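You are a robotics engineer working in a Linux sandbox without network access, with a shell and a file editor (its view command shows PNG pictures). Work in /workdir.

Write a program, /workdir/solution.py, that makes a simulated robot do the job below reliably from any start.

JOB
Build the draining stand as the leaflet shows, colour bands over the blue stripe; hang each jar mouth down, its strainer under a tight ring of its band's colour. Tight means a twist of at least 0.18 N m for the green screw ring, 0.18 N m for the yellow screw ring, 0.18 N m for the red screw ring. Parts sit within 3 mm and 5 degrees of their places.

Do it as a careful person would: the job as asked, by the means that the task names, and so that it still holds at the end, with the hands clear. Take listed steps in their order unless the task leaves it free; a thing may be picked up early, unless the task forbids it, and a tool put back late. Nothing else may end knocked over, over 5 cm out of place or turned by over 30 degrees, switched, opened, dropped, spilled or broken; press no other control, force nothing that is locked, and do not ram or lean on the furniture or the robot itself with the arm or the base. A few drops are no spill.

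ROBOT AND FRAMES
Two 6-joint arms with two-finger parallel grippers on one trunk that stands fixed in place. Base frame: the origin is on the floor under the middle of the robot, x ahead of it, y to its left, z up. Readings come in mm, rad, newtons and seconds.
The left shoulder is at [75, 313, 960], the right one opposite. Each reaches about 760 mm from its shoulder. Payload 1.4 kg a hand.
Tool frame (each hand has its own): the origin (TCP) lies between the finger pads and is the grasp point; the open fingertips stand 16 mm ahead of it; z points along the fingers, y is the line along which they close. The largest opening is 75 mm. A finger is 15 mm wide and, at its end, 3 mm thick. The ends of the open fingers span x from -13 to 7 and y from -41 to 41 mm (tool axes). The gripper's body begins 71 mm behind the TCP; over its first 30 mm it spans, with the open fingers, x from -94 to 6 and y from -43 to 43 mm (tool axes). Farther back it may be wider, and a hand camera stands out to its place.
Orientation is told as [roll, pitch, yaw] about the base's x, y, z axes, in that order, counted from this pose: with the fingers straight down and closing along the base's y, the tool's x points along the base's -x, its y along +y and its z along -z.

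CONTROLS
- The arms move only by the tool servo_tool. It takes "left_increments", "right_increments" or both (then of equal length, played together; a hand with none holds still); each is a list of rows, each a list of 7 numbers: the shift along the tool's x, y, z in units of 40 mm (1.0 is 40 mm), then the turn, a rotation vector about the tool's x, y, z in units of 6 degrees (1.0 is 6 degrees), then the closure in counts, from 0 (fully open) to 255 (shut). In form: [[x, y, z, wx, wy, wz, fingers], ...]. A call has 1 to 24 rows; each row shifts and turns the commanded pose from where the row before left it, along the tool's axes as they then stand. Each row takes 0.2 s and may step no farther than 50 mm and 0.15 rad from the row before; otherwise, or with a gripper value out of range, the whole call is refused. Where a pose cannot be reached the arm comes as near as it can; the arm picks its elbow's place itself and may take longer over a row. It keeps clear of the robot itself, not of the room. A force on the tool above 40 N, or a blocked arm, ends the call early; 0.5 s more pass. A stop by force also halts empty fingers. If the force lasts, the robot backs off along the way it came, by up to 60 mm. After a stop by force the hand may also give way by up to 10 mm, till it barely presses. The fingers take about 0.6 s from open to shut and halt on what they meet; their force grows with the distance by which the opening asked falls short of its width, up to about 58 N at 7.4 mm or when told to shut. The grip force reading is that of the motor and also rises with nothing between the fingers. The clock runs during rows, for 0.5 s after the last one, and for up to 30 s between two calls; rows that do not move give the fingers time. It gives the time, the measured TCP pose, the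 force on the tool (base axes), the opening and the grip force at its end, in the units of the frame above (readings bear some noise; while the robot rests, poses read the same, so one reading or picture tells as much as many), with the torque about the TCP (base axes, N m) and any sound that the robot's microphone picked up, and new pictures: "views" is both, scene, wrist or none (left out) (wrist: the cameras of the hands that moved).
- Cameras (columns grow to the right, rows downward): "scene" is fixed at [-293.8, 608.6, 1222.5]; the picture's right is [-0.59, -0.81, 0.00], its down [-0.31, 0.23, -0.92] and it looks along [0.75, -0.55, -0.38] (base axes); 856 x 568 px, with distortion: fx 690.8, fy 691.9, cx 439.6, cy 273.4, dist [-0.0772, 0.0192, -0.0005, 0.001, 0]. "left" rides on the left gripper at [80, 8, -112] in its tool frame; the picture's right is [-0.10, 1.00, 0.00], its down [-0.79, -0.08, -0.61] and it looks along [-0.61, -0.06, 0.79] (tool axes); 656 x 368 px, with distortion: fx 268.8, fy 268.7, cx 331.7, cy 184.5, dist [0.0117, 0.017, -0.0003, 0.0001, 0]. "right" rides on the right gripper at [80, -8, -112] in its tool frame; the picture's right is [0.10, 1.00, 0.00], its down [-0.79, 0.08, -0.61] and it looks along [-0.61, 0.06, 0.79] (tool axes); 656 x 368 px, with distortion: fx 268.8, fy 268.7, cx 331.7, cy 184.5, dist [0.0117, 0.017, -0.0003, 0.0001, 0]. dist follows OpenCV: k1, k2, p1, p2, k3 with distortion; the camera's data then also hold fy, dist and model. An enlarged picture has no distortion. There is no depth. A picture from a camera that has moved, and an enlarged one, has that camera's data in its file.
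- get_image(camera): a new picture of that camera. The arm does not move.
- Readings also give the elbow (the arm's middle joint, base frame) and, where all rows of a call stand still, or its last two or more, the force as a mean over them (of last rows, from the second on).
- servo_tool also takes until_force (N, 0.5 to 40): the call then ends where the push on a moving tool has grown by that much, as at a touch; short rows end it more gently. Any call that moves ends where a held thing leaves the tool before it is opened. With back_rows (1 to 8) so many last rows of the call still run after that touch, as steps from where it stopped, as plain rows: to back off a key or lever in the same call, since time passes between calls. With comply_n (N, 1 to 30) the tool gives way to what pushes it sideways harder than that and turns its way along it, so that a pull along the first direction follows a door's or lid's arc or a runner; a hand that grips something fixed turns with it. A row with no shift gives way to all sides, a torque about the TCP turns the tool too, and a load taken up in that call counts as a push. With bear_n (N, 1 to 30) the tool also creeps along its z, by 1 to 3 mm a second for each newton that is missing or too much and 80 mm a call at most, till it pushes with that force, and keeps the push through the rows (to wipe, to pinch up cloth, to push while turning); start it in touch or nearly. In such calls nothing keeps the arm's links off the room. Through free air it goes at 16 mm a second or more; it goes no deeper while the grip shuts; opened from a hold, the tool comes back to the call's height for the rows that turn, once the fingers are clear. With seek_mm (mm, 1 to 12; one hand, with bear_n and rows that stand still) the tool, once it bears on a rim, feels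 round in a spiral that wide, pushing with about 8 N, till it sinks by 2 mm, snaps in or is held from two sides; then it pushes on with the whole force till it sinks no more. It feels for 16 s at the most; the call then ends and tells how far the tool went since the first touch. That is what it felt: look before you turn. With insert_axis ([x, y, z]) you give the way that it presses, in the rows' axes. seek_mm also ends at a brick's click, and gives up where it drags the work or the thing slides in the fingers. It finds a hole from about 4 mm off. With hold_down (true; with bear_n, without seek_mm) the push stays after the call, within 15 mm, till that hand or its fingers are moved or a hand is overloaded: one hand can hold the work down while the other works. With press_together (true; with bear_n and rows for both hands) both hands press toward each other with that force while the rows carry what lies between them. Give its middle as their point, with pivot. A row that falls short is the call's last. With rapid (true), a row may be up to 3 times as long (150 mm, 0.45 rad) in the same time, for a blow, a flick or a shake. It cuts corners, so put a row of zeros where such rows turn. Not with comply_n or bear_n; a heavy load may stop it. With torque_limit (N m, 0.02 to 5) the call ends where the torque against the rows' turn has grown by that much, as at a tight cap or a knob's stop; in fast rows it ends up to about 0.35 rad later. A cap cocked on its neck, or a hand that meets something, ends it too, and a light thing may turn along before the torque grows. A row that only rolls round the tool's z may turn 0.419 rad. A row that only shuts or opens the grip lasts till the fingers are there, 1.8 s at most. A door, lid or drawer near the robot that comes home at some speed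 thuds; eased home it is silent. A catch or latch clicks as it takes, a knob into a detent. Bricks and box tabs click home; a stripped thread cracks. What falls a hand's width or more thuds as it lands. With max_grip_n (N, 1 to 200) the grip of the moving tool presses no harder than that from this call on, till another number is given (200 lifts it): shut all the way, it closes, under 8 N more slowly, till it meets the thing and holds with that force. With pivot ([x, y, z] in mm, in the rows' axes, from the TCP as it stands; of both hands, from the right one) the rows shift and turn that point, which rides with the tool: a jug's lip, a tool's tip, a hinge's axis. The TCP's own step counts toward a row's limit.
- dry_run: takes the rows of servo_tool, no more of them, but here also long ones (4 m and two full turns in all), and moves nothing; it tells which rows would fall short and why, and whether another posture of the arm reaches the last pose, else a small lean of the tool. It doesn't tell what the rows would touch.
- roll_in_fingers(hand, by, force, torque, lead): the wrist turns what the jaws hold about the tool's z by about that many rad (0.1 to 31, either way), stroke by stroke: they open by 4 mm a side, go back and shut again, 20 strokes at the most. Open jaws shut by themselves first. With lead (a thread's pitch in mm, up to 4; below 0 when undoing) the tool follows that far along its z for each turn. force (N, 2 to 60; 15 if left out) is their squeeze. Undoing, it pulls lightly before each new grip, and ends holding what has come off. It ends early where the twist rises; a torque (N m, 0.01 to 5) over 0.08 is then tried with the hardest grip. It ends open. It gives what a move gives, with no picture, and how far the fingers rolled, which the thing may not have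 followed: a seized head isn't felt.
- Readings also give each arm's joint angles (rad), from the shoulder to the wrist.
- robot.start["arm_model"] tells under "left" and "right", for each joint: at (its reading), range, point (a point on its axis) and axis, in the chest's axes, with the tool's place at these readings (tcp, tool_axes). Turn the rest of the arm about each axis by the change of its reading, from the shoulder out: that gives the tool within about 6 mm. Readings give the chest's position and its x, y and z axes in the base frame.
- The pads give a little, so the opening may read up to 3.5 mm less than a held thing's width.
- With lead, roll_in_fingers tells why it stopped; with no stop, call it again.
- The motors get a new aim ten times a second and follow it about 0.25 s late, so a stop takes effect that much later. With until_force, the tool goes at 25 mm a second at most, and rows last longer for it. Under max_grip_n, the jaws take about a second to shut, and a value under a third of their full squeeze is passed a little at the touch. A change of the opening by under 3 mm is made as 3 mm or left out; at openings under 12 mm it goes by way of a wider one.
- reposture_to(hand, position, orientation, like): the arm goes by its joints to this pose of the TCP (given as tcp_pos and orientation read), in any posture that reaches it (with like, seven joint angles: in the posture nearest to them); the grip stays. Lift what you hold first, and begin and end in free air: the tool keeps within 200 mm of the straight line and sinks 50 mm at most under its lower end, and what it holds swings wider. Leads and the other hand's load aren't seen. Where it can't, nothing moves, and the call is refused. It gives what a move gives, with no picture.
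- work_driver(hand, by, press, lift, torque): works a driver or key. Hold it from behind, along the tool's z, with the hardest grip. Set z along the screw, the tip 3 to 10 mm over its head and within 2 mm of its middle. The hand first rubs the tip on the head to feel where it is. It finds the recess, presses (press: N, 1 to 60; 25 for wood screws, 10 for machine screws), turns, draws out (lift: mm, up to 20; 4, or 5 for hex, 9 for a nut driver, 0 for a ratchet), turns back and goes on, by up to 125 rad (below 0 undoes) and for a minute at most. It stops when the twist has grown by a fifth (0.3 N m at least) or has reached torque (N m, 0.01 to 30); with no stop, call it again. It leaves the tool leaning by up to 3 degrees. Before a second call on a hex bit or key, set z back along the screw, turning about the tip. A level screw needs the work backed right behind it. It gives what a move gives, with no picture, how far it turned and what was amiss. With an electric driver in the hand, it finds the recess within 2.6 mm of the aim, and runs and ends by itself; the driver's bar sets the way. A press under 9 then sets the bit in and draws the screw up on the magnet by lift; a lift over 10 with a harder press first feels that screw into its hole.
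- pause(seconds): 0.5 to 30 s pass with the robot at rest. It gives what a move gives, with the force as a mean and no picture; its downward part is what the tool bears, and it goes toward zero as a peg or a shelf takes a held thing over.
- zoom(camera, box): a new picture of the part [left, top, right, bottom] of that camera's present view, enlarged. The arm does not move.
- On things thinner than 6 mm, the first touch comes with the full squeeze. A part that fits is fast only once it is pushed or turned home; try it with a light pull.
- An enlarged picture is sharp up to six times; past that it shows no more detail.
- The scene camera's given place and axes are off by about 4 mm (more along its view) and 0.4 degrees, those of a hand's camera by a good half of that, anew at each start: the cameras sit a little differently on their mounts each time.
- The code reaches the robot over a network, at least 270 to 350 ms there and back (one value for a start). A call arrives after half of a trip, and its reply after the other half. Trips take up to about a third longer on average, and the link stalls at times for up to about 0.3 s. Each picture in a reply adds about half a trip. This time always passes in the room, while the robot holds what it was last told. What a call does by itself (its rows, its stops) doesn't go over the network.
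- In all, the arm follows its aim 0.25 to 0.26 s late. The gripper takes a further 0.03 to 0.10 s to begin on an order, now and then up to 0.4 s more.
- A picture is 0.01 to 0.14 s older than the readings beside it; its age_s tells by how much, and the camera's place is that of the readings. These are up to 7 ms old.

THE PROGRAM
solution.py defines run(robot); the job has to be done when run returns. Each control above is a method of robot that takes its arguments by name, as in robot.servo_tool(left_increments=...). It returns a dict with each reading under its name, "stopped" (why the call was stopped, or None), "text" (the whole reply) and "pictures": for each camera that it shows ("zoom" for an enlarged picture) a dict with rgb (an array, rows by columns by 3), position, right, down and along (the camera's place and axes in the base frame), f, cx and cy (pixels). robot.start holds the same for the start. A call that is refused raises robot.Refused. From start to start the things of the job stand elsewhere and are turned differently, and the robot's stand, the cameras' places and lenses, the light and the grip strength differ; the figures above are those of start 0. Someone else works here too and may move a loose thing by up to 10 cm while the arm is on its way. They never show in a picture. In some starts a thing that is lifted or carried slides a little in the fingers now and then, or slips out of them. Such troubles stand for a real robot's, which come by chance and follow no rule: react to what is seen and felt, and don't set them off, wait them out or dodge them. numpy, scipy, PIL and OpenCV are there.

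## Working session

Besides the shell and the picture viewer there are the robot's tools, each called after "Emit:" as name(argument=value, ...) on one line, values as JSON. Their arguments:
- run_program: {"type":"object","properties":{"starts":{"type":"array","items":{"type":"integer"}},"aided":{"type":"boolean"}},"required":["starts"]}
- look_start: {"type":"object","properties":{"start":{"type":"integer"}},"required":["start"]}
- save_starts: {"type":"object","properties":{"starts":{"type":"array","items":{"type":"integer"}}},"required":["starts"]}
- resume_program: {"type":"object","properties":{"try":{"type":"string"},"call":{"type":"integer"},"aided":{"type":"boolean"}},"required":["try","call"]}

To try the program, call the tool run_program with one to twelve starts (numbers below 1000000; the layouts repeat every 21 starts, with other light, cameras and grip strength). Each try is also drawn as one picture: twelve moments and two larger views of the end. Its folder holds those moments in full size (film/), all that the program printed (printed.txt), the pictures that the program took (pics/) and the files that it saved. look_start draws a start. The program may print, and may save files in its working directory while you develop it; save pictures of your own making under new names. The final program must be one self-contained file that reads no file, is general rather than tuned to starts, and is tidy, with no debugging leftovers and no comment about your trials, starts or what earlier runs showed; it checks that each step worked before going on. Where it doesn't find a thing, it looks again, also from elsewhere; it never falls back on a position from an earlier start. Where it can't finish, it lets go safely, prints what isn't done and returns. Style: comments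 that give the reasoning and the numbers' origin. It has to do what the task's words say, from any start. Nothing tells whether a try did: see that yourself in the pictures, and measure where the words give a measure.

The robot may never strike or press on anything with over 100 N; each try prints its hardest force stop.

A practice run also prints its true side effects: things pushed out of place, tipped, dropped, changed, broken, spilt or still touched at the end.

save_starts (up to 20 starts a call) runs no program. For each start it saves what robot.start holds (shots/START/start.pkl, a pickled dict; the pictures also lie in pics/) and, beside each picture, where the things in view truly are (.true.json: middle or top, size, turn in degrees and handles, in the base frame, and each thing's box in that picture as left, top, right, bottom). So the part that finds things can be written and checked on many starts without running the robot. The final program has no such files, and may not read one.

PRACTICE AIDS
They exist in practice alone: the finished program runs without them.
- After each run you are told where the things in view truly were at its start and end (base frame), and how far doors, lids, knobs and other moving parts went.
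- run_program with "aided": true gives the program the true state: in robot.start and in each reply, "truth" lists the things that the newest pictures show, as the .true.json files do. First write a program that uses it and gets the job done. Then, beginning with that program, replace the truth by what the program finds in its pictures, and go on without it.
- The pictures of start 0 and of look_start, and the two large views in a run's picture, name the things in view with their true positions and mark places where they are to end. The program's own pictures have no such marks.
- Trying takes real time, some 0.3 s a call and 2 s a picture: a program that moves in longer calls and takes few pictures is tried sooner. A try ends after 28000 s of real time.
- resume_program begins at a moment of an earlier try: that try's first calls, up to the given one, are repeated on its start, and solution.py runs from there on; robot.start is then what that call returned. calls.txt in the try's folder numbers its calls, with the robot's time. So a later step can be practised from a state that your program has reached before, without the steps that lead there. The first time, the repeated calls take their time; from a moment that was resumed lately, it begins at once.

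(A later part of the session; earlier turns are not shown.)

```bash
cd /workdir/runs; ls; df -h /workdir | tail -1; cat 028_start12/say.txt | head -250
```

```text
003_start0
004_start0
005_start0
005_start14
005_start8
005_start9
006_start0
006_start2
006_start9
007_start0
008_start0
008_start1
008_start10
008_start11
008_start2
008_start3
008_start4
008_start5
008_start6
008_start7
008_start8
008_start9
009_start0
010_start0
011_start0
012_start0
013_start0
014_start0
014_start12
014_start5
015_start0
015_start12
015_start5
016_start0
017_start0
018_start12
018_start13
018_start14
018_start15
018_start16
018_start17
018_start18
018_start19
018_start20
019_start1
019_start2
019_start3
019_start4
019_start5
019_start7
020_start3
021_start3
022_start0
022_start10
022_start11
022_start12
022_start13
022_start14
022_start16
022_start2
022_start3
022_start6
022_start8
022_start9
023_start10
024_start10
025_start10
026_start0
026_start1
026_start10
026_start12
026_start14
026_start16
026_start2
026_start3
026_start4
026_start5
026_start6
026_start8
027_start12
027_start28
027_start30
027_start32
027_start34
027_start36
027_start38
027_start39
027_start4
027_start40
027_start41
027_start8
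028_start12
028_start28
028_start34
028_start42
028_start44
028_start45
028_start47
028_start48
028_start52
028_start56
028_start58
028_start8
/dev/vda        252G   29G   53G  36% /
[20 57s] stock [('dish', 'whi', [458, 143, 735]), ('bar', 'woo', [466, 544, 765]), ('ring', 'gre', [332, 333, 751]), ('ring', 'yel', [371, 429, 753]), ('ring', 'red', [461, 433, 753]), ('leg', 'woo', [561, 438, 785]), ('leg', 'woo', [564, 378, 785]), ('jar', 'jad', [551, -74, 796]), ('jar', 'jad', [647, -217, 786]), ('stra', 'ste', [554, -168, 752]), ('stra', 'ste', [663, -361, 742]), ('stra', 'ste', [306, -143, 749])] {'green': -74.0, 'yellow': 0.0, 'red': 74.0}
[20 57s] >> look_closer 
[20 57s] >> views_of   
[26 97s] seek jar 0.40 [ 419. -383.  763.] [(0.49, array([ 418., -383.,  763.]))]
[26 97s] >> clear_site
[26 97s] saved 0026_clear_site
[26 97s] >> put leg 
[26 97s] >> pick left leg leg
[26 97s] pick left leg 10 0.30459651268794685 11.998399189978429
[32 116s] recognise leg [564. 378. 785.] merit 0.96 [ 1.6  0.8  0.1 -0.  -0.  -0.8]
[34 118s] measure l:leg 64 86% (0.1 -1.5 c1)  wob [-0.  -0.  -0.2  0.  -0.   0. ]
[49 138s] recognise leg held merit 0.94 [ 0.  -0.3 -0.4  0.8 -0.7  0.8]
[55 151s] recognise leg held merit 0.76 [ 1.4 -0.2 -0.8  0.2 -0.4  0.8]
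[55 151s] recognise dish [458. 143. 735.] merit 0.77 [-0.6 -0.6  0.2 -0.   0.  -0.1]
[58 154s] measure l:leg 52 81% (0.4 -0.9 c2) l:dish 120 37% (0.4 -0.9 c4) r:leg 34 0% (0.4 1.6 c1) r:dish 116 45% (0.7 -0.3 c2)  wob [-0.5 -0.2 -0.6 -0.1  0.   0. ] [ 0.5  0.3 -0.1  0.  -0.1 -0.1]
[58 154s] off [  1.4  -0.4 -62.4  -0.2  -0.2   1. ]
[62 158s] measure l:leg 62 97% (0.2 0.1 c3) l:dish 114 61% (0.6 -1.1 c2) r:leg 49 2% (0.2 1.4 c2) r:dish 116 56% (0.7 -0.3 c2)  wob [-0.1 -0.  -0.5 -0.   0.   0. ] [ 0.3  0.2 -0.  -0.  -0.1 -0. ]
[62 158s] off [ -1.4   0.5 -33.3   0.3   0.3  -0.1]
[75 173s] short 0.36696017158703853
[82 180s] recognise leg [441. 265. 780.] merit 0.79 [ 0.6  0.6  0.  -0.  -0.  -0.1]
[85 182s] measure l:leg 99 18% (0.0 -1.5 c0) l:dish 144 27% (0.2 0.3 c0) r:leg 64 52% (0.0 0.5 c0) r:dish 93 46% (0.2 -0.8 c0)  wob [-0.3 -0.3 -0.4 -0.   0.  -0. ] [ 0.3  0.1 -0.1 -0.  -0.  -0. ]
[85 182s] placed [-0.5  0.1 -0.3 -0.   0.1  0. ]
[85 182s] >> put leg 
[85 182s] >> pick left leg leg
[85 182s] pick left leg 10 0.3102600405651543 18.001551349996245
[91 197s] recognise leg [561. 437. 785.] merit 0.94 [ 0.2  0.  -0.   0.   0.  -1.2]
[93 199s] measure l:leg 82 68% (0.1 -1.1 c1)  wob [-0.1 -0.  -0.1  0.   0.   0. ]
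[101 210s] recognise leg held merit 0.91 [-0.1 -0.7 -0.6  0.2 -0.9  0.3]
[106 222s] recognise leg held merit 0.74 [ 1.6 -0.5 -0.9  0.2  0.3 -0.2]
[106 222s] recognise dish [457. 142. 735.] merit 0.72 [ 2.1 -0.1  0.2 -0.1  0.   0. ]
[109 224s] measure l:leg 53 92% (0.3 1.9 c2) l:dish 114 0% (0.5 -0.2 c5) r:leg 66 0% (0.2 0.5 c1) r:dish 156 59% (0.9 -0.4 c2)  wob [-0.3  0.3 -0.7  0.   0.  -0. ] [ 0.3 -0.3  0.3 -0.  -0.  -0. ]
[109 224s] off [  0.3  -0.8 -60.2  -0.   -0.5  -0.3]
[113 228s] measure l:leg 60 90% (0.1 1.2 c1) l:dish 114 12% (0.7 -0.9 c2) r:leg 82 13% (0.1 1.5 c2) r:dish 158 54% (0.2 -1.0 c0)  wob [-0.2  0.1 -0.4  0.   0.  -0. ] [ 0.3 -0.1  0.1 -0.  -0.  -0. ]
[113 228s] off [ -0.4   0.  -35.4  -0.2   0.   -0. ]
[122 239s] short 0.7351059103910984
[129 246s] recognise leg [474.  20. 780.] merit 0.69 [-0.7  0.2  0.  -0.  -0.  -0.6]
[132 249s] measure l:leg 94 48% (0.3 -0.2 c0) l:dish 118 36% (0.3 -0.6 c2) r:leg 80 24% (0.2 1.3 c0) r:dish 150 25% (0.7 -0.1 c1)  wob [-0.2 -0.3 -0.4 -0.   0.   0. ] [ 0.2  0.2  0.   0.  -0.  -0. ]
[132 249s] placed [ 0.1  0.2 -0.8 -0.1  0.2  0.4]
[132 249s] >> put bar 
[132 249s] >> pick left bar bar
[132 249s] pick left bar 27.0 0.2951450125403777 18.00528026132122
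[137 262s] recognise bar [466. 543. 765.] merit 1.00 [-0.4  0.  -0.1 -0.   0.  -0. ]
[139 264s] measure l:bar 267 85% (0.0 -0.1 c0)  wob [ 0.1 -0.  -0.1  0.  -0.  -0. ]
[160 291s] recognise bar held merit 0.98 [-3.  -0.9  1.2  0.1  0.1  0.2]
[165 303s] recognise bar held merit 0.72 [ 0.5  0.  -0.3 -0.1  0.2 -0.1]
[165 303s] recognise leg [443. 265. 780.] merit 0.57 [-1.3  0.6  0.2 -0.  -0.   0.5]
[165 303s] recognise leg [474.  20. 780.] merit 0.60 [-1.8  1.8  0.4  0.   0.   0.3]
[168 306s] measure l:bar 204 88% (0.1 -0.1 c0) l:leg 58 7% (0.3 -0.9 c1) l:leg 58 19% (0.5 -1.1 c1) r:bar 206 37% (0.1 -0.1 c0) r:leg 56 12% (0.2 0.4 c1) r:leg 32 9% (0.1 -1.7 c2)  wob [-0.3  0.5 -0.4  0.1  0.   0.1] [ 0.3 -0.5 -0.4 -0.  -0.  -0.1]
[168 306s] off [ -0.2  -4.3 -61.   -0.4  -1.   -0.2]
[177 316s] measure l:bar 225 88% (0.1 0.0 c0) l:leg 35 17% (0.3 -0.2 c0) l:leg 43 44% (0.0 0.2 c0) r:bar 179 43% (0.1 0.7 c1) r:leg 28 21% (0.1 0.6 c1) r:leg 31 10% (1.1 0.2 c0)  wob [-0.4  0.2 -0.1  0.   0.   0. ] [ 0.3 -0.4 -0.2 -0.1 -0.  -0.1]
[177 316s] off [  1.3  -0.8 -26.4  -0.2  -0.5   0.3]
[184 325s] short 0.17337705581621776
[191 332s] recognise bar [458. 143. 810.] merit 0.73 [0.7 0.1 0.3 0.1 0.1 0.2]
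[194 334s] measure l:bar 247 37% (0.1 -0.1 c0) l:leg 31 68% (0.1 -0.6 c0) l:leg 43 47% (1.5 -0.1 c1) r:bar 211 76% (0.1 0.2 c0) r:leg 45 76% (0.0 -0.7 c0) r:leg 29 79% (0.2 -0.6 c0)  wob [-0.3 -0.2 -0.5  0.   0.  -0. ] [ 0.2  0.   0.2 -0.  -0.  -0. ]
[194 334s] placed [-0.6  0.3 -0.1 -0.1 -0.2 -0.2]
[194 334s] >> hang_jar red
[194 334s] saved 0194_hang_jar
[194 334s] >> cap_jar red
[194 334s] >> put jar 
[194 334s] >> pick right jar jar
[194 334s] pick right jar 56.0 0.5363286746371411 30.000000000038323
[198 348s] recognise jar [ 418. -383.  763.] merit 0.55 [-2.3  0.5  0.1  0.   0.  -0.5]
[200 350s] measure r:jar 284 32% (0.0 -0.2 c1)  wob [-0.   0.  -0.1  0.1 -0.   0. ]
[209 364s] recognise jar held merit 0.70 [0.5 0.  1.4 0.  0.4 0. ]
[213 374s] recognise jar held merit 0.66 [ 0.1  0.4 -0.8  0.2 -1.8  0.5]
[215 376s] measure r:jar 191 42% (0.0 -0.1 c0)  wob [0. 0. 0. 0. 0. 0.]
[215 376s] off [  3.1   1.8 -62.7  -0.9   1.6   0.5]
[223 386s] measure r:jar 191 44% (0.0 -0.1 c0)  wob [0. 0. 0. 0. 0. 0.]
[223 386s] off [  1.6   1.2 -10.3   0.5  -0.6  -0. ]
[231 396s] short 2.360232208384332
[237 403s] recognise jar [ 395. -150.  796.] merit 0.49 [ 5.5  2.   0.7 -0.  -0.  -0.5]
[239 405s] measure r:jar 182 14% (0.2 -0.5 c3)  wob [ 0.  -0.  -0.6  0.1 -0.  -0. ]
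[239 405s] placed [-5.3 -2.3 -0.   0.  -0.   0.4]
[239 405s] >> put strainer 
[239 405s] >> pick right strainer strainer
[239 405s] pick right strainer 38 0.5613176192335716 17.999982488968822
[243 414s] recognise strainer [ 554. -169.  752.] merit 0.97 [-0.1 -0.4  0.2  0.  -0.   0.2]
[245 416s] measure r:stra 95 68% (0.1 -0.1 c0)  wob [-0.1  0.2 -0.   0.   0.   0. ]
[257 433s] recognise strainer held merit 0.83 [ 1.1 -0.3 -1.3 -0.1 -2.8 -0. ]
[265 455s] recognise strainer held merit 0.84 [ 0.3 -0.3 -0.6 -0.1  2.   0.4]
[265 455s] recognise jar [ 400. -148.  796.] merit 0.58 [-0.4  0.9  0.1 -0.  -0.   0. ]
[268 458s] measure r:stra 76 70% (0.3 -0.8 c3) r:jar 141 28% (0.6 0.1 c36) l:stra 39 23% (0.8 -0.7 c9) l:jar 192 9% (0.2 2.1 c9)  wob [ 0.5 -0.  -0.3 -0.   0.2  0. ] [-0.4 -0.1 -0.3  0.1 -0.1 -0. ]
[268 458s] off [ -2.   -0.7 -63.    1.9   1.1   1.2]
[273 463s] measure r:stra 77 64% (0.2 -1.7 c2) r:jar 167 13% (0.1 -0.2 c4) l:stra 34 15% (0.1 0.1 c0) l:jar 192 18% (0.1 0.6 c5)  wob [ 0.6  0.4 -0.4  0.1  0.1  0. ] [-0.4 -0.2 -0.1 -0.1 -0.  -0.1]
[273 463s] off [  0.1  -1.1 -26.    0.3   0.3  -0.9]
[283 479s] short 3.8780307979376403
[290 486s] recognise strainer [ 399. -148.  843.] merit 0.86 [-1.   0.5  0.7  0.1  1.3  0.2]
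[293 488s] measure r:stra 96 19% (0.1 -2.2 c1) r:jar 190 11% (0.2 1.0 c9) l:stra 81 1% (0.1 -0.7 c0) l:jar 131 0% (0.1 0.7 c5)  wob [ 0.6  0.   0.   0.2 -0.1  0. ] [-0.5 -0.  -0.7 -0.   0.2 -0.1]
[293 488s] placed [ 0.2 -1.   1.1  0.2  0.1 -0.1]
[293 488s] >> put ring 
[293 488s] >> pick left ring ring
[293 488s] pick left ring 46 0.878983300723611 29.99721519310569
[299 504s] recognise ring [461. 433. 753.] merit 0.99 [-0.3  1.4 -0.6  0.   0.   0. ]
[301 506s] measure l:ring 92 95% (0.0 -0.1 c1)  wob [ 0.  0.  0. -0. -0.  0.]
[311 521s] recognise ring held merit 0.89 [-0.7 -0.5  0.3 -0.2  0.2 -0.2]
[318 537s] recognise ring held merit 0.79 [ 0.3  0.  -1.5  0.   0.   0. ]
[318 537s] recognise jar [ 399. -149.  796.] merit 0.68 [-0.8  0.9  0.1  0.  -0.  -0.1]
[318 537s] recognise strainer [ 398. -147.  843.] merit 0.82 [ 0.1 -0.1  0.1 -0.  -0.  -0.2]
[321 540s] measure l:ring 12 100% (0.2 1.4 c1) l:jar 97 34% (0.3 -0.3 c1) l:stra 82 18% (0.1 1.1 c0) r:ring 15 40% (0.1 -0.4 c0) r:jar 173 49% (0.1 0.8 c2) r:stra 83 57% (0.1 -0.9 c0)  wob [ 0.1  0.3 -0.2  0.   0.  -0. ] [-0.1 -0.2 -0.3  0.1 -0.1  0. ]
[321 540s] off [  0.   -2.7 -68.7   0.7   0.4  -0.2]
[326 545s] measure l:ring 74 82% (0.1 0.4 c1) l:jar 78 45% (0.7 -0.5 c2) l:stra 55 76% (0.1 1.1 c0) r:ring 61 36% (0.1 -1.9 c2) r:jar 166 42% (0.1 0.9 c2) r:stra 49 73% (0.1 -0.9 c0)  wob [-0.1  0.1  0.  -0.  -0.  -0. ] [-0.  -0.2 -0.2  0.1 -0.1 -0. ]
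[326 545s] off [  0.7  -0.1 -22.7  -0.7  -0.1  -0.2]
[333 561s] short -0.5887124998758964
[340 568s] recognise ring [ 398. -148.  849.] merit 0.84 [-6.7  5.8 -0.6  0.7  0.3 -1.6]
[340 568s] recognise jar [ 398. -148.  796.] merit 0.67 [-6.3  6.1 -0.   0.   0.   0.2]
[340 568s] recognise ring [ 385. -136.  849.] merit 0.75 [ 6.2 -4.7 -0.3 -1.7 -1.2 -0.1]
[343 571s] measure l:ring 92 24% (0.2 1.5 c2) l:jar 89 24% (0.1 1.7 c2) l:stra 21 33% (1.4 1.2 c8) r:ring 93 39% (0.2 0.1 c1) r:jar 139 40% (0.1 0.7 c6) r:stra 16 19% (1.3 1.1 c8)  wob [-0.4 -0.   0.2  0.  -0.  -0. ] [ 0.4 -0.   0.   0.   0.1 -0. ]
[343 571s] placed [-0.  -0.1  0.2  0.  -0.   2.1]
[343 571s] >> start_thread jar ring
[350 591s] recognise ring [ 391. -142.  849.] merit 1.00 [-0.5 -0.7 -0.8  0.3 -0.1  0.1]
[352 592s] measure r:ring 91 65% (0.0 -0.3 c0)  wob [ 0.1  0.2 -0.   0.  -0.  -0. ]
[362 612s] recognise ring [ 389. -148.  847.] merit 0.99 [-2.6  1.1 -0.2 -0.1  0.   0.1]
[364 614s] measure r:ring 85 89% (0.0 -0.1 c0)  wob [ 0.  0. -0.  0. -0. -0.]
[371 628s] recognise capped jar held merit 0.76 [-0.3  0.8 -1.5 -0.3  1.1  0.1]
[371 628s] >> hand_over right capped jar 
[371 628s] handover [ 36.74  28.27  89.12   5.09 -49.85 -80.97] 0.3603477986550508 [-0.43  0.75  0.5 ] [  1.37  -2.37 -29.27]
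[378 650s] recognise capped jar held merit 0.70 [-0.   0.  -1.  -0.1 -0.2  0.1]
[381 652s] measure r:capp 210 65% (0.0 -0.2 c0) l:capp 220 21% (0.0 0.1 c0)  wob [-0.2 -0.1  0.3  0.  -0.  -0. ] [ 0.2  0.1 -0.3 -0.   0.   0. ]
[385 656s] measure r:capp 210 70% (0.0 -0.1 c0) l:capp 222 30% (0.0 0.1 c0)  wob [-0.1 -0.1  0.1 -0.  -0.  -0. ] [ 0.1  0.1 -0.1  0.   0.   0. ]
[411 687s] tight 174.99999999999991 [0.5  0.44]
[411 687s] >> withdraw right
[415 693s] >> put capped jar 
[424 716s] recognise capped jar held merit 0.50 [ 1.8  0.3 -1.4 -0.2 -0.5  0.4]
[424 716s] recognise bar [458. 143. 810.] merit 0.56 [ 0.  -1.9  1.5  0.  -0.   0.1]
[427 720s] measure l:capp 79 49% (0.3 1.8 c2) r:capp 45 16% (0.1 -0.6 c0) r:bar 232 0% (0.0 -1.0 c0)  wob [-0.   0.   0.3 -0.   0.   0. ] [ 0.  -0.1 -0.8 -0.1  0.  -0. ]
[427 720s] off [   0.5   -2.9 -108.2    0.2   -1.     0.2]
[433 727s] measure l:capp 138 43% (0.0 0.5 c0) r:capp 136 13% (0.1 -0.7 c2) r:bar 92 2% (0.0 0.8 c0)  wob [-0.1  0.   0.4 -0.1 -0.   0. ] [ 0.  -0.1 -0.5 -0.1  0.1 -0. ]
[433 727s] off [  0.1  -0.  -33.3   0.2  -0.5   0.2]
[447 744s] short 0.6647115367031802
[454 752s] recognise capped jar [468.  70. 848.] merit 0.60 [ 1.1 -0.4 -0.8 -1.2  1.1 -0.6]
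[457 754s] measure l:capp 88 39% (0.6 2.2 c8) l:bar 68 93% (0.1 -0.5 c1) r:capp 164 23% (0.1 1.5 c2) r:bar 151 15% (0.0 -0.7 c0)  wob [-0.   0.1  0.3 -0.  -0.  -0. ] [-0.  -0.1 -0.4 -0.1  0.   0. ]
[457 754s] placed [-0.6  0.2 -1.1  0.4 -0.6  1.5]
[457 754s] >> hang_jar yellow
[457 754s] saved 0457_hang_jar
[457 754s] >> cap_jar yellow
[457 754s] >> put jar 
[457 754s] >> pick right jar jar
[457 754s] pick right jar 56.0 0.39937291026749766 30.020635411689142
[462 771s] recognise jar [551. -74. 796.] merit 0.67 [-1.3 -0.8 -0.7  0.   0.  -0.2]
[464 773s] measure r:jar 223 26% (0.0 1.3 c5)  wob [-0.  -0.   0.6  0.  -0.1 -0. ]
[474 788s] recognise jar held merit 0.71 [-0.1  0.2 -0.5  0.2 -0.4  0.2]
[477 795s] recognise jar held merit 0.68 [ 0.5 -0.  -0.6  0.1 -1.  -0.4]
[479 797s] measure r:jar 199 48% (0.0 0.0 c0)  wob [0. 0. 0. 0. 0. 0.]
[479 797s] off [ -1.    2.6 -61.3  -0.9  -0.3   0.4]
[482 800s] measure r:jar 199 48% (0.0 0.0 c0)  wob [0. 0. 0. 0. 0. 0.]
[482 800s] off [ -0.    0.8 -17.1  -0.7   0.2   0. ]
[490 811s] short 0.48093390151257154
[496 818s] recognise jar [ 395. -135.  796.] merit 0.65 [ 1.6 -1.5  0.  -0.  -0.   0.1]
[498 820s] measure r:jar 247 43% (0.0 0.6 c2)  wob [ 0.  -0.   0.3  0.1  0.  -0. ]
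[498 820s] placed [-1.5  1.1  0.   0.   0.  -0.1]
[498 820s] >> put strainer 
[498 820s] >> pick right strainer strainer
[498 820s] pick right strainer 38 0.8087701916663418 41.99945782380473
[503 830s] recognise strainer [ 663. -361.  742.] merit 0.99 [-2.  -1.2 -0.1 -0.   0.  -0.1]
[505 832s] measure r:stra 92 86% (0.0 1.5 c1)  wob [-0.  -0.   0.1  0.   0.  -0. ]
[518 850s] recognise strainer held merit 0.93 [-0.5 -1.   1.2 -0.2 -0.6 -0.5]
[526 870s] recognise strainer held merit 0.70 [ 0.1 -0.1  0.2 -0.   0.2 -0.1]
[526 870s] recognise jar [ 396. -136.  796.] merit 0.71 [-0.1  0.  -0.  -0.  -0.   0. ]
[529 873s] measure r:stra 15 93% (0.3 -0.7 c0) r:jar 155 57% (0.3 -0.1 c5) l:stra 78 44% (0.1 -2.1 c0) l:jar 230 37% (0.1 1.8 c7)  wob [ 0.1 -0.2 -0.   0.1 -0.   0. ] [-0.1  0.2 -0.  -0.1  0.1 -0. ]
[529 873s] off [ -3.8   1.2 -63.4   1.1   0.2   0.1]
[534 878s] measure r:stra 87 77% (0.1 -2.8 c2) r:jar 154 37% (0.3 0.4 c4) l:stra 78 10% (0.1 0.6 c0) l:jar 227 12% (0.1 1.0 c2)  wob [ 0.1  0.2 -0.4  0.1 -0.1 -0. ] [-0.2 -0.1  0.3 -0.   0.1 -0. ]
[534 878s] off [  0.6  -0.2 -24.9  -0.5   0.1   0.2]
[545 898s] short 4.235105999222924
[552 905s] recognise strainer [ 397. -137.  842.] merit 0.83 [ 1.5  1.2 -0.5  0.6 -0.2 -0. ]
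[555 907s] measure r:stra 81 75% (0.0 0.3 c0) r:jar 65 54% (0.7 -0.3 c4) l:stra 82 22% (0.0 0.2 c0) l:jar 162 32% (0.1 1.4 c1)  wob [-0.2 -0.   0.1  0.  -0.   0. ] [-0.  -0.1  0.2 -0.1  0.1 -0. ]
[555 907s] placed [-0.3 -0.6  0.  -0.3  0.  -0.5]
[555 907s] >> put ring 
[555 907s] >> pick left ring ring
[555 907s] pick left ring 46 0.8663927130756983 30.000465996351398
[562 925s] recognise ring [371. 429. 753.] merit 0.94 [-0.3  0.6 -0.  -0.   0.   0. ]
[564 927s] measure l:ring 92 76% (0.1 -0.9 c2)  wob [ 0.  -0.2 -0.1 -0.  -0.  -0. ]
[577 945s] recognise ring held merit 0.73 [-0.6  0.1  0.3  0.1 -0.2 -0.2]
[584 963s] recognise ring held merit 0.62 [ 0.6  0.1 -1.5  0.1  0.3  0.1]
[584 963s] recognise jar [ 397. -136.  796.] merit 0.66 [-0.6  1.4  0.   0.   0.   0.1]
[584 963s] recognise strainer [ 397. -134.  843.] merit 0.74 [-0.1 -0.8  0.   0.   0.   0. ]
[587 966s] measure l:ring 13 85% (0.1 0.4 c0) l:jar 104 38% (0.6 1.1 c2) l:stra 83 57% (0.0 -0.2 c0) r:ring 38 34% (0.2 -1.0 c0) r:jar 199 31% (0.0 -0.1 c1) r:stra 84 56% (0.1 1.5 c0)  wob [-0.2 -0.   0.2 -0.   0.  -0. ] [ 0.2  0.1  0.1 -0.  -0.  -0. ]
[587 966s] off [ -2.7  -2.7 -69.9   0.5   0.2  -0.1]
[592 972s] measure l:ring 72 79% (0.1 -0.7 c1) l:jar 111 38% (0.7 0.7 c2) l:stra 55 38% (0.1 0.8 c0) r:ring 68 41% (0.1 -0.9 c1) r:jar 218 39% (0.1 -0.5 c1) r:stra 56 50% (0.0 -0.1 c0)  wob [-0.3  0.  -0.1  0.  -0.  -0. ] [ 0.1 -0.2 -0.1  0.   0.  -0. ]
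[592 972s] off [  0.2  -0.7 -22.8  -0.3  -0.1   0.4]
[598 979s] short -0.9161009562619711
[605 986s] recognise ring [ 397. -134.  849.] merit 0.66 [ 0.8 -0.4 -0.7  0.4  0.4 -0.2]
[608 988s] measure l:ring 92 17% (0.0 1.1 c0) l:jar 86 10% (0.3 1.3 c4) l:stra 17 6% (1.6 -1.3 c41) r:ring 93 37% (0.0 0.4 c0) r:jar 170 35% (0.2 0.8 c4) r:stra 16 19% (4.0 2.5 c37)  wob [-0.8  0.1 -0.4 -0.1 -0.  -0. ] [ 0.1  0.4  0.   0.   0.  -0. ]
[608 988s] placed [ 0.1 -0.1  0.6  0.1 -0.  -0.2]
[608 988s] >> start_thread jar ring
[615 1008s] recognise ring [ 398. -135.  849.] merit 0.92 [ 0.5 -0.5 -0.4  0.3  0.3  0.1]
[617 1010s] measure r:ring 91 95% (0.0 -0.7 c0)  wob [-0.1  0.1  0.   0.   0.  -0. ]
[631 1034s] recognise ring [ 399. -135.  847.] merit 0.83 [-0.4 -0.1 -0.2 -0.1 -0.1 -0.2]
[633 1036s] measure r:ring 91 93% (0.0 -0.6 c0)  wob [ 0.1  0.  -0.1  0.   0.  -0. ]
[641 1052s] recognise capped jar held merit 0.79 [-0.5  0.7 -0.7  0.2  0.1 -0.6]
[641 1052s] >> hand_over right capped jar 
[641 1052s] handover [ 34.33   7.73 114.65  -1.37 -11.   -84.22] 0.4051166341795386 [-0.08  0.95  0.31] [  0.11  -1.28 -32.52]
[648 1070s] recognise capped jar held merit 0.62 [ 0.3  0.2 -1.3  0.2  0.5  0.1]
[651 1073s] measure r:capp 205 57% (0.1 0.1 c1) l:capp 174 12% (0.1 0.8 c1)  wob [ 0.4 -0.2 -0.  -0.  -0.  -0. ] [-0.4  0.2  0.   0.  -0.  -0. ]
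[656 1078s] measure r:capp 205 62% (0.1 0.1 c0) l:capp 190 13% (0.1 0.6 c1)  wob [ 0.4 -0.2 -0.  -0.  -0.  -0. ] [-0.4  0.2  0.   0.   0.   0. ]
[676 1103s] tight 119.99999999999999 [0.48 0.39]
[676 1103s] >> withdraw right
[680 1109s] >> put capped jar 
[688 1131s] recognise capped jar held merit 0.65 [-2.   0.1 -1.  -0.1 -1.3 -0.4]
[688 1131s] recognise bar [459. 144. 811.] merit 0.80 [ 0.4  0.5 -0.  -0.   0.  -0.3]
[691 1134s] measure l:capp 165 37% (0.1 0.2 c0) r:capp 54 6% (0.4 -1.5 c1) r:bar 94 6% (0.0 0.6 c0)  wob [ 0.2  0.1  0.6 -0.   0.   0. ] [-0.2  0.  -0.6 -0.   0.   0. ]
[691 1134s] off [   3.1   -5.4 -103.4    1.    -1.    -0.5]
[700 1144s] measure l:capp 118 55% (0.2 0.4 c4) r:capp 159 16% (0.2 -0.8 c3) r:bar 57 11% (0.0 0.1 c0)  wob [ 0.3  0.3  0.7  0.1  0.1 -0. ] [-0.2 -0.2 -0.7 -0.1 -0.   0. ]
[700 1144s] off [  0.5  -1.5 -32.5  -0.4  -0.9  -0. ]
[713 1160s] short 0.433598206042916
[720 1167s] recognise capped jar [458. 143. 848.] merit 0.59 [ 1.7  1.5 -0.3  1.3 -0.3  0.2]
[723 1169s] measure l:capp 86 13% (0.3 0.3 c3) r:capp 192 59% (0.1 2.0 c3) r:bar 102 86% (0.3 -0.3 c0)  wob [-0.3 -0.2 -0.9  0.1 -0.  -0. ] [ 0.  -0.2  0.4 -0.1  0.  -0. ]
[723 1169s] placed [-1.3  1.  -0.8 -0.7  0.5 -0.1]
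[723 1169s] >> hang_jar green
[723 1169s] saved 0723_hang_jar
[723 1169s] >> cap_jar green
[723 1169s] >> put jar 
[723 1169s] >> pick right jar jar
[723 1169s] pick right jar 56.0 0.5109230878012 36.02049584098429
[727 1183s] recognise jar [ 647. -216.  786.] merit 0.53 [-1.2 -1.5 -0.6 -0.1  0.  -0.2]
[729 1185s] measure r:jar 205 30% (0.1 1.2 c4)  wob [-0.  -0.   0.7  0.  -0.1 -0. ]
[736 1196s] recognise jar held merit 0.71 [-0.6 -0.  -2.5  0.   1.1 -0.1]
[739 1203s] recognise jar held merit 0.69 [ 0.1 -0.2 -0.2  0.  -0.   0.1]
[741 1205s] measure r:jar 192 49% (0.0 -0.0 c0)  wob [0. 0. 0. 0. 0. 0.]
[741 1205s] off [ -2.1   1.5 -62.8   0.3  -0.4   0.5]
[744 1209s] measure r:jar 193 46% (0.0 -0.4 c0)  wob [0. 0. 0. 0. 0. 0.]
[744 1209s] off [  0.5  -0.4 -17.3  -0.1   0.1  -0.1]
[749 1215s] short 2.6385778812351646
[755 1222s] recognise jar [ 395. -135.  796.] merit 0.59 [-1.4  3.   0.  -0.   0.   0.1]
[757 1224s] measure r:jar 224 46% (0.0 0.4 c1)  wob [ 0.  -0.   0.2  0.1  0.  -0. ]
[757 1224s] placed [ 1.6 -3.5  0.   0.   0.  -0.2]
[757 1224s] >> put strainer 
[757 1224s] >> pick left strainer strainer
[757 1224s] pick left strainer 38 0.9314600774126719 16.628177539619013
[767 1249s] recognise strainer [ 306. -143.  749.] merit 0.73 [0.1 0.7 1.8 0.9 2.2 1. ]
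[770 1252s] measure l:stra 94 18% (0.0 1.6 c0) r:stra 92 11% (0.0 -0.7 c0)  wob [-0.4  0.3  0.1  0.   0.  -0. ] [ 0.4 -0.3 -0.1 -0.  -0.  -0.1]
[779 1265s] XX pick Lost("the strainer isn't where it was")
[779 1265s] >> recover the strainer isn't where it was
[784 1272s] >> views_of  
[791 1285s] recognise strainer [ 306. -142.  751.] merit 0.17 [ 0.7  0.3  0.3  0.1 -0.2  0. ]
[791 1285s] >> find_again strainer
[791 1285s] >> hunt strainer steel  
[791 1285s] >> views_of  
[797 1296s] >> views_of   
[803 1307s] seek strainer 0.49 [ 282. -180.  753.] [(0.58, array([ 283., -177.,  754.]))]
[803 1307s] >> hang_jar green
[803 1307s] saved 0803_hang_jar
[803 1307s] >> cap_jar green
[803 1307s] >> put strainer 
[803 1307s] ways inf inf
[803 1307s] >> pick right strainer strainer
[803 1307s] pick right strainer 38 0.8014802864946147 10.34985720072413
[811 1331s] recognise strainer [ 283. -177.  754.] merit 0.82 [-0.3 -2.8 -1.1 -2.3  0.1 -0.4]
[814 1333s] measure r:stra 94 52% (0.0 -0.9 c0) l:stra 80 44% (0.1 -0.9 c0)  wob [ 0.2  0.   0.   0.  -0.   0. ] [-0.2 -0.1  0.  -0.   0.  -0. ]
[825 1349s] recognise strainer held merit 0.60 [-0.6  1.1  3.9 -0.5  3.  -0.4]
[825 1349s] >> hand_over right strainer
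```

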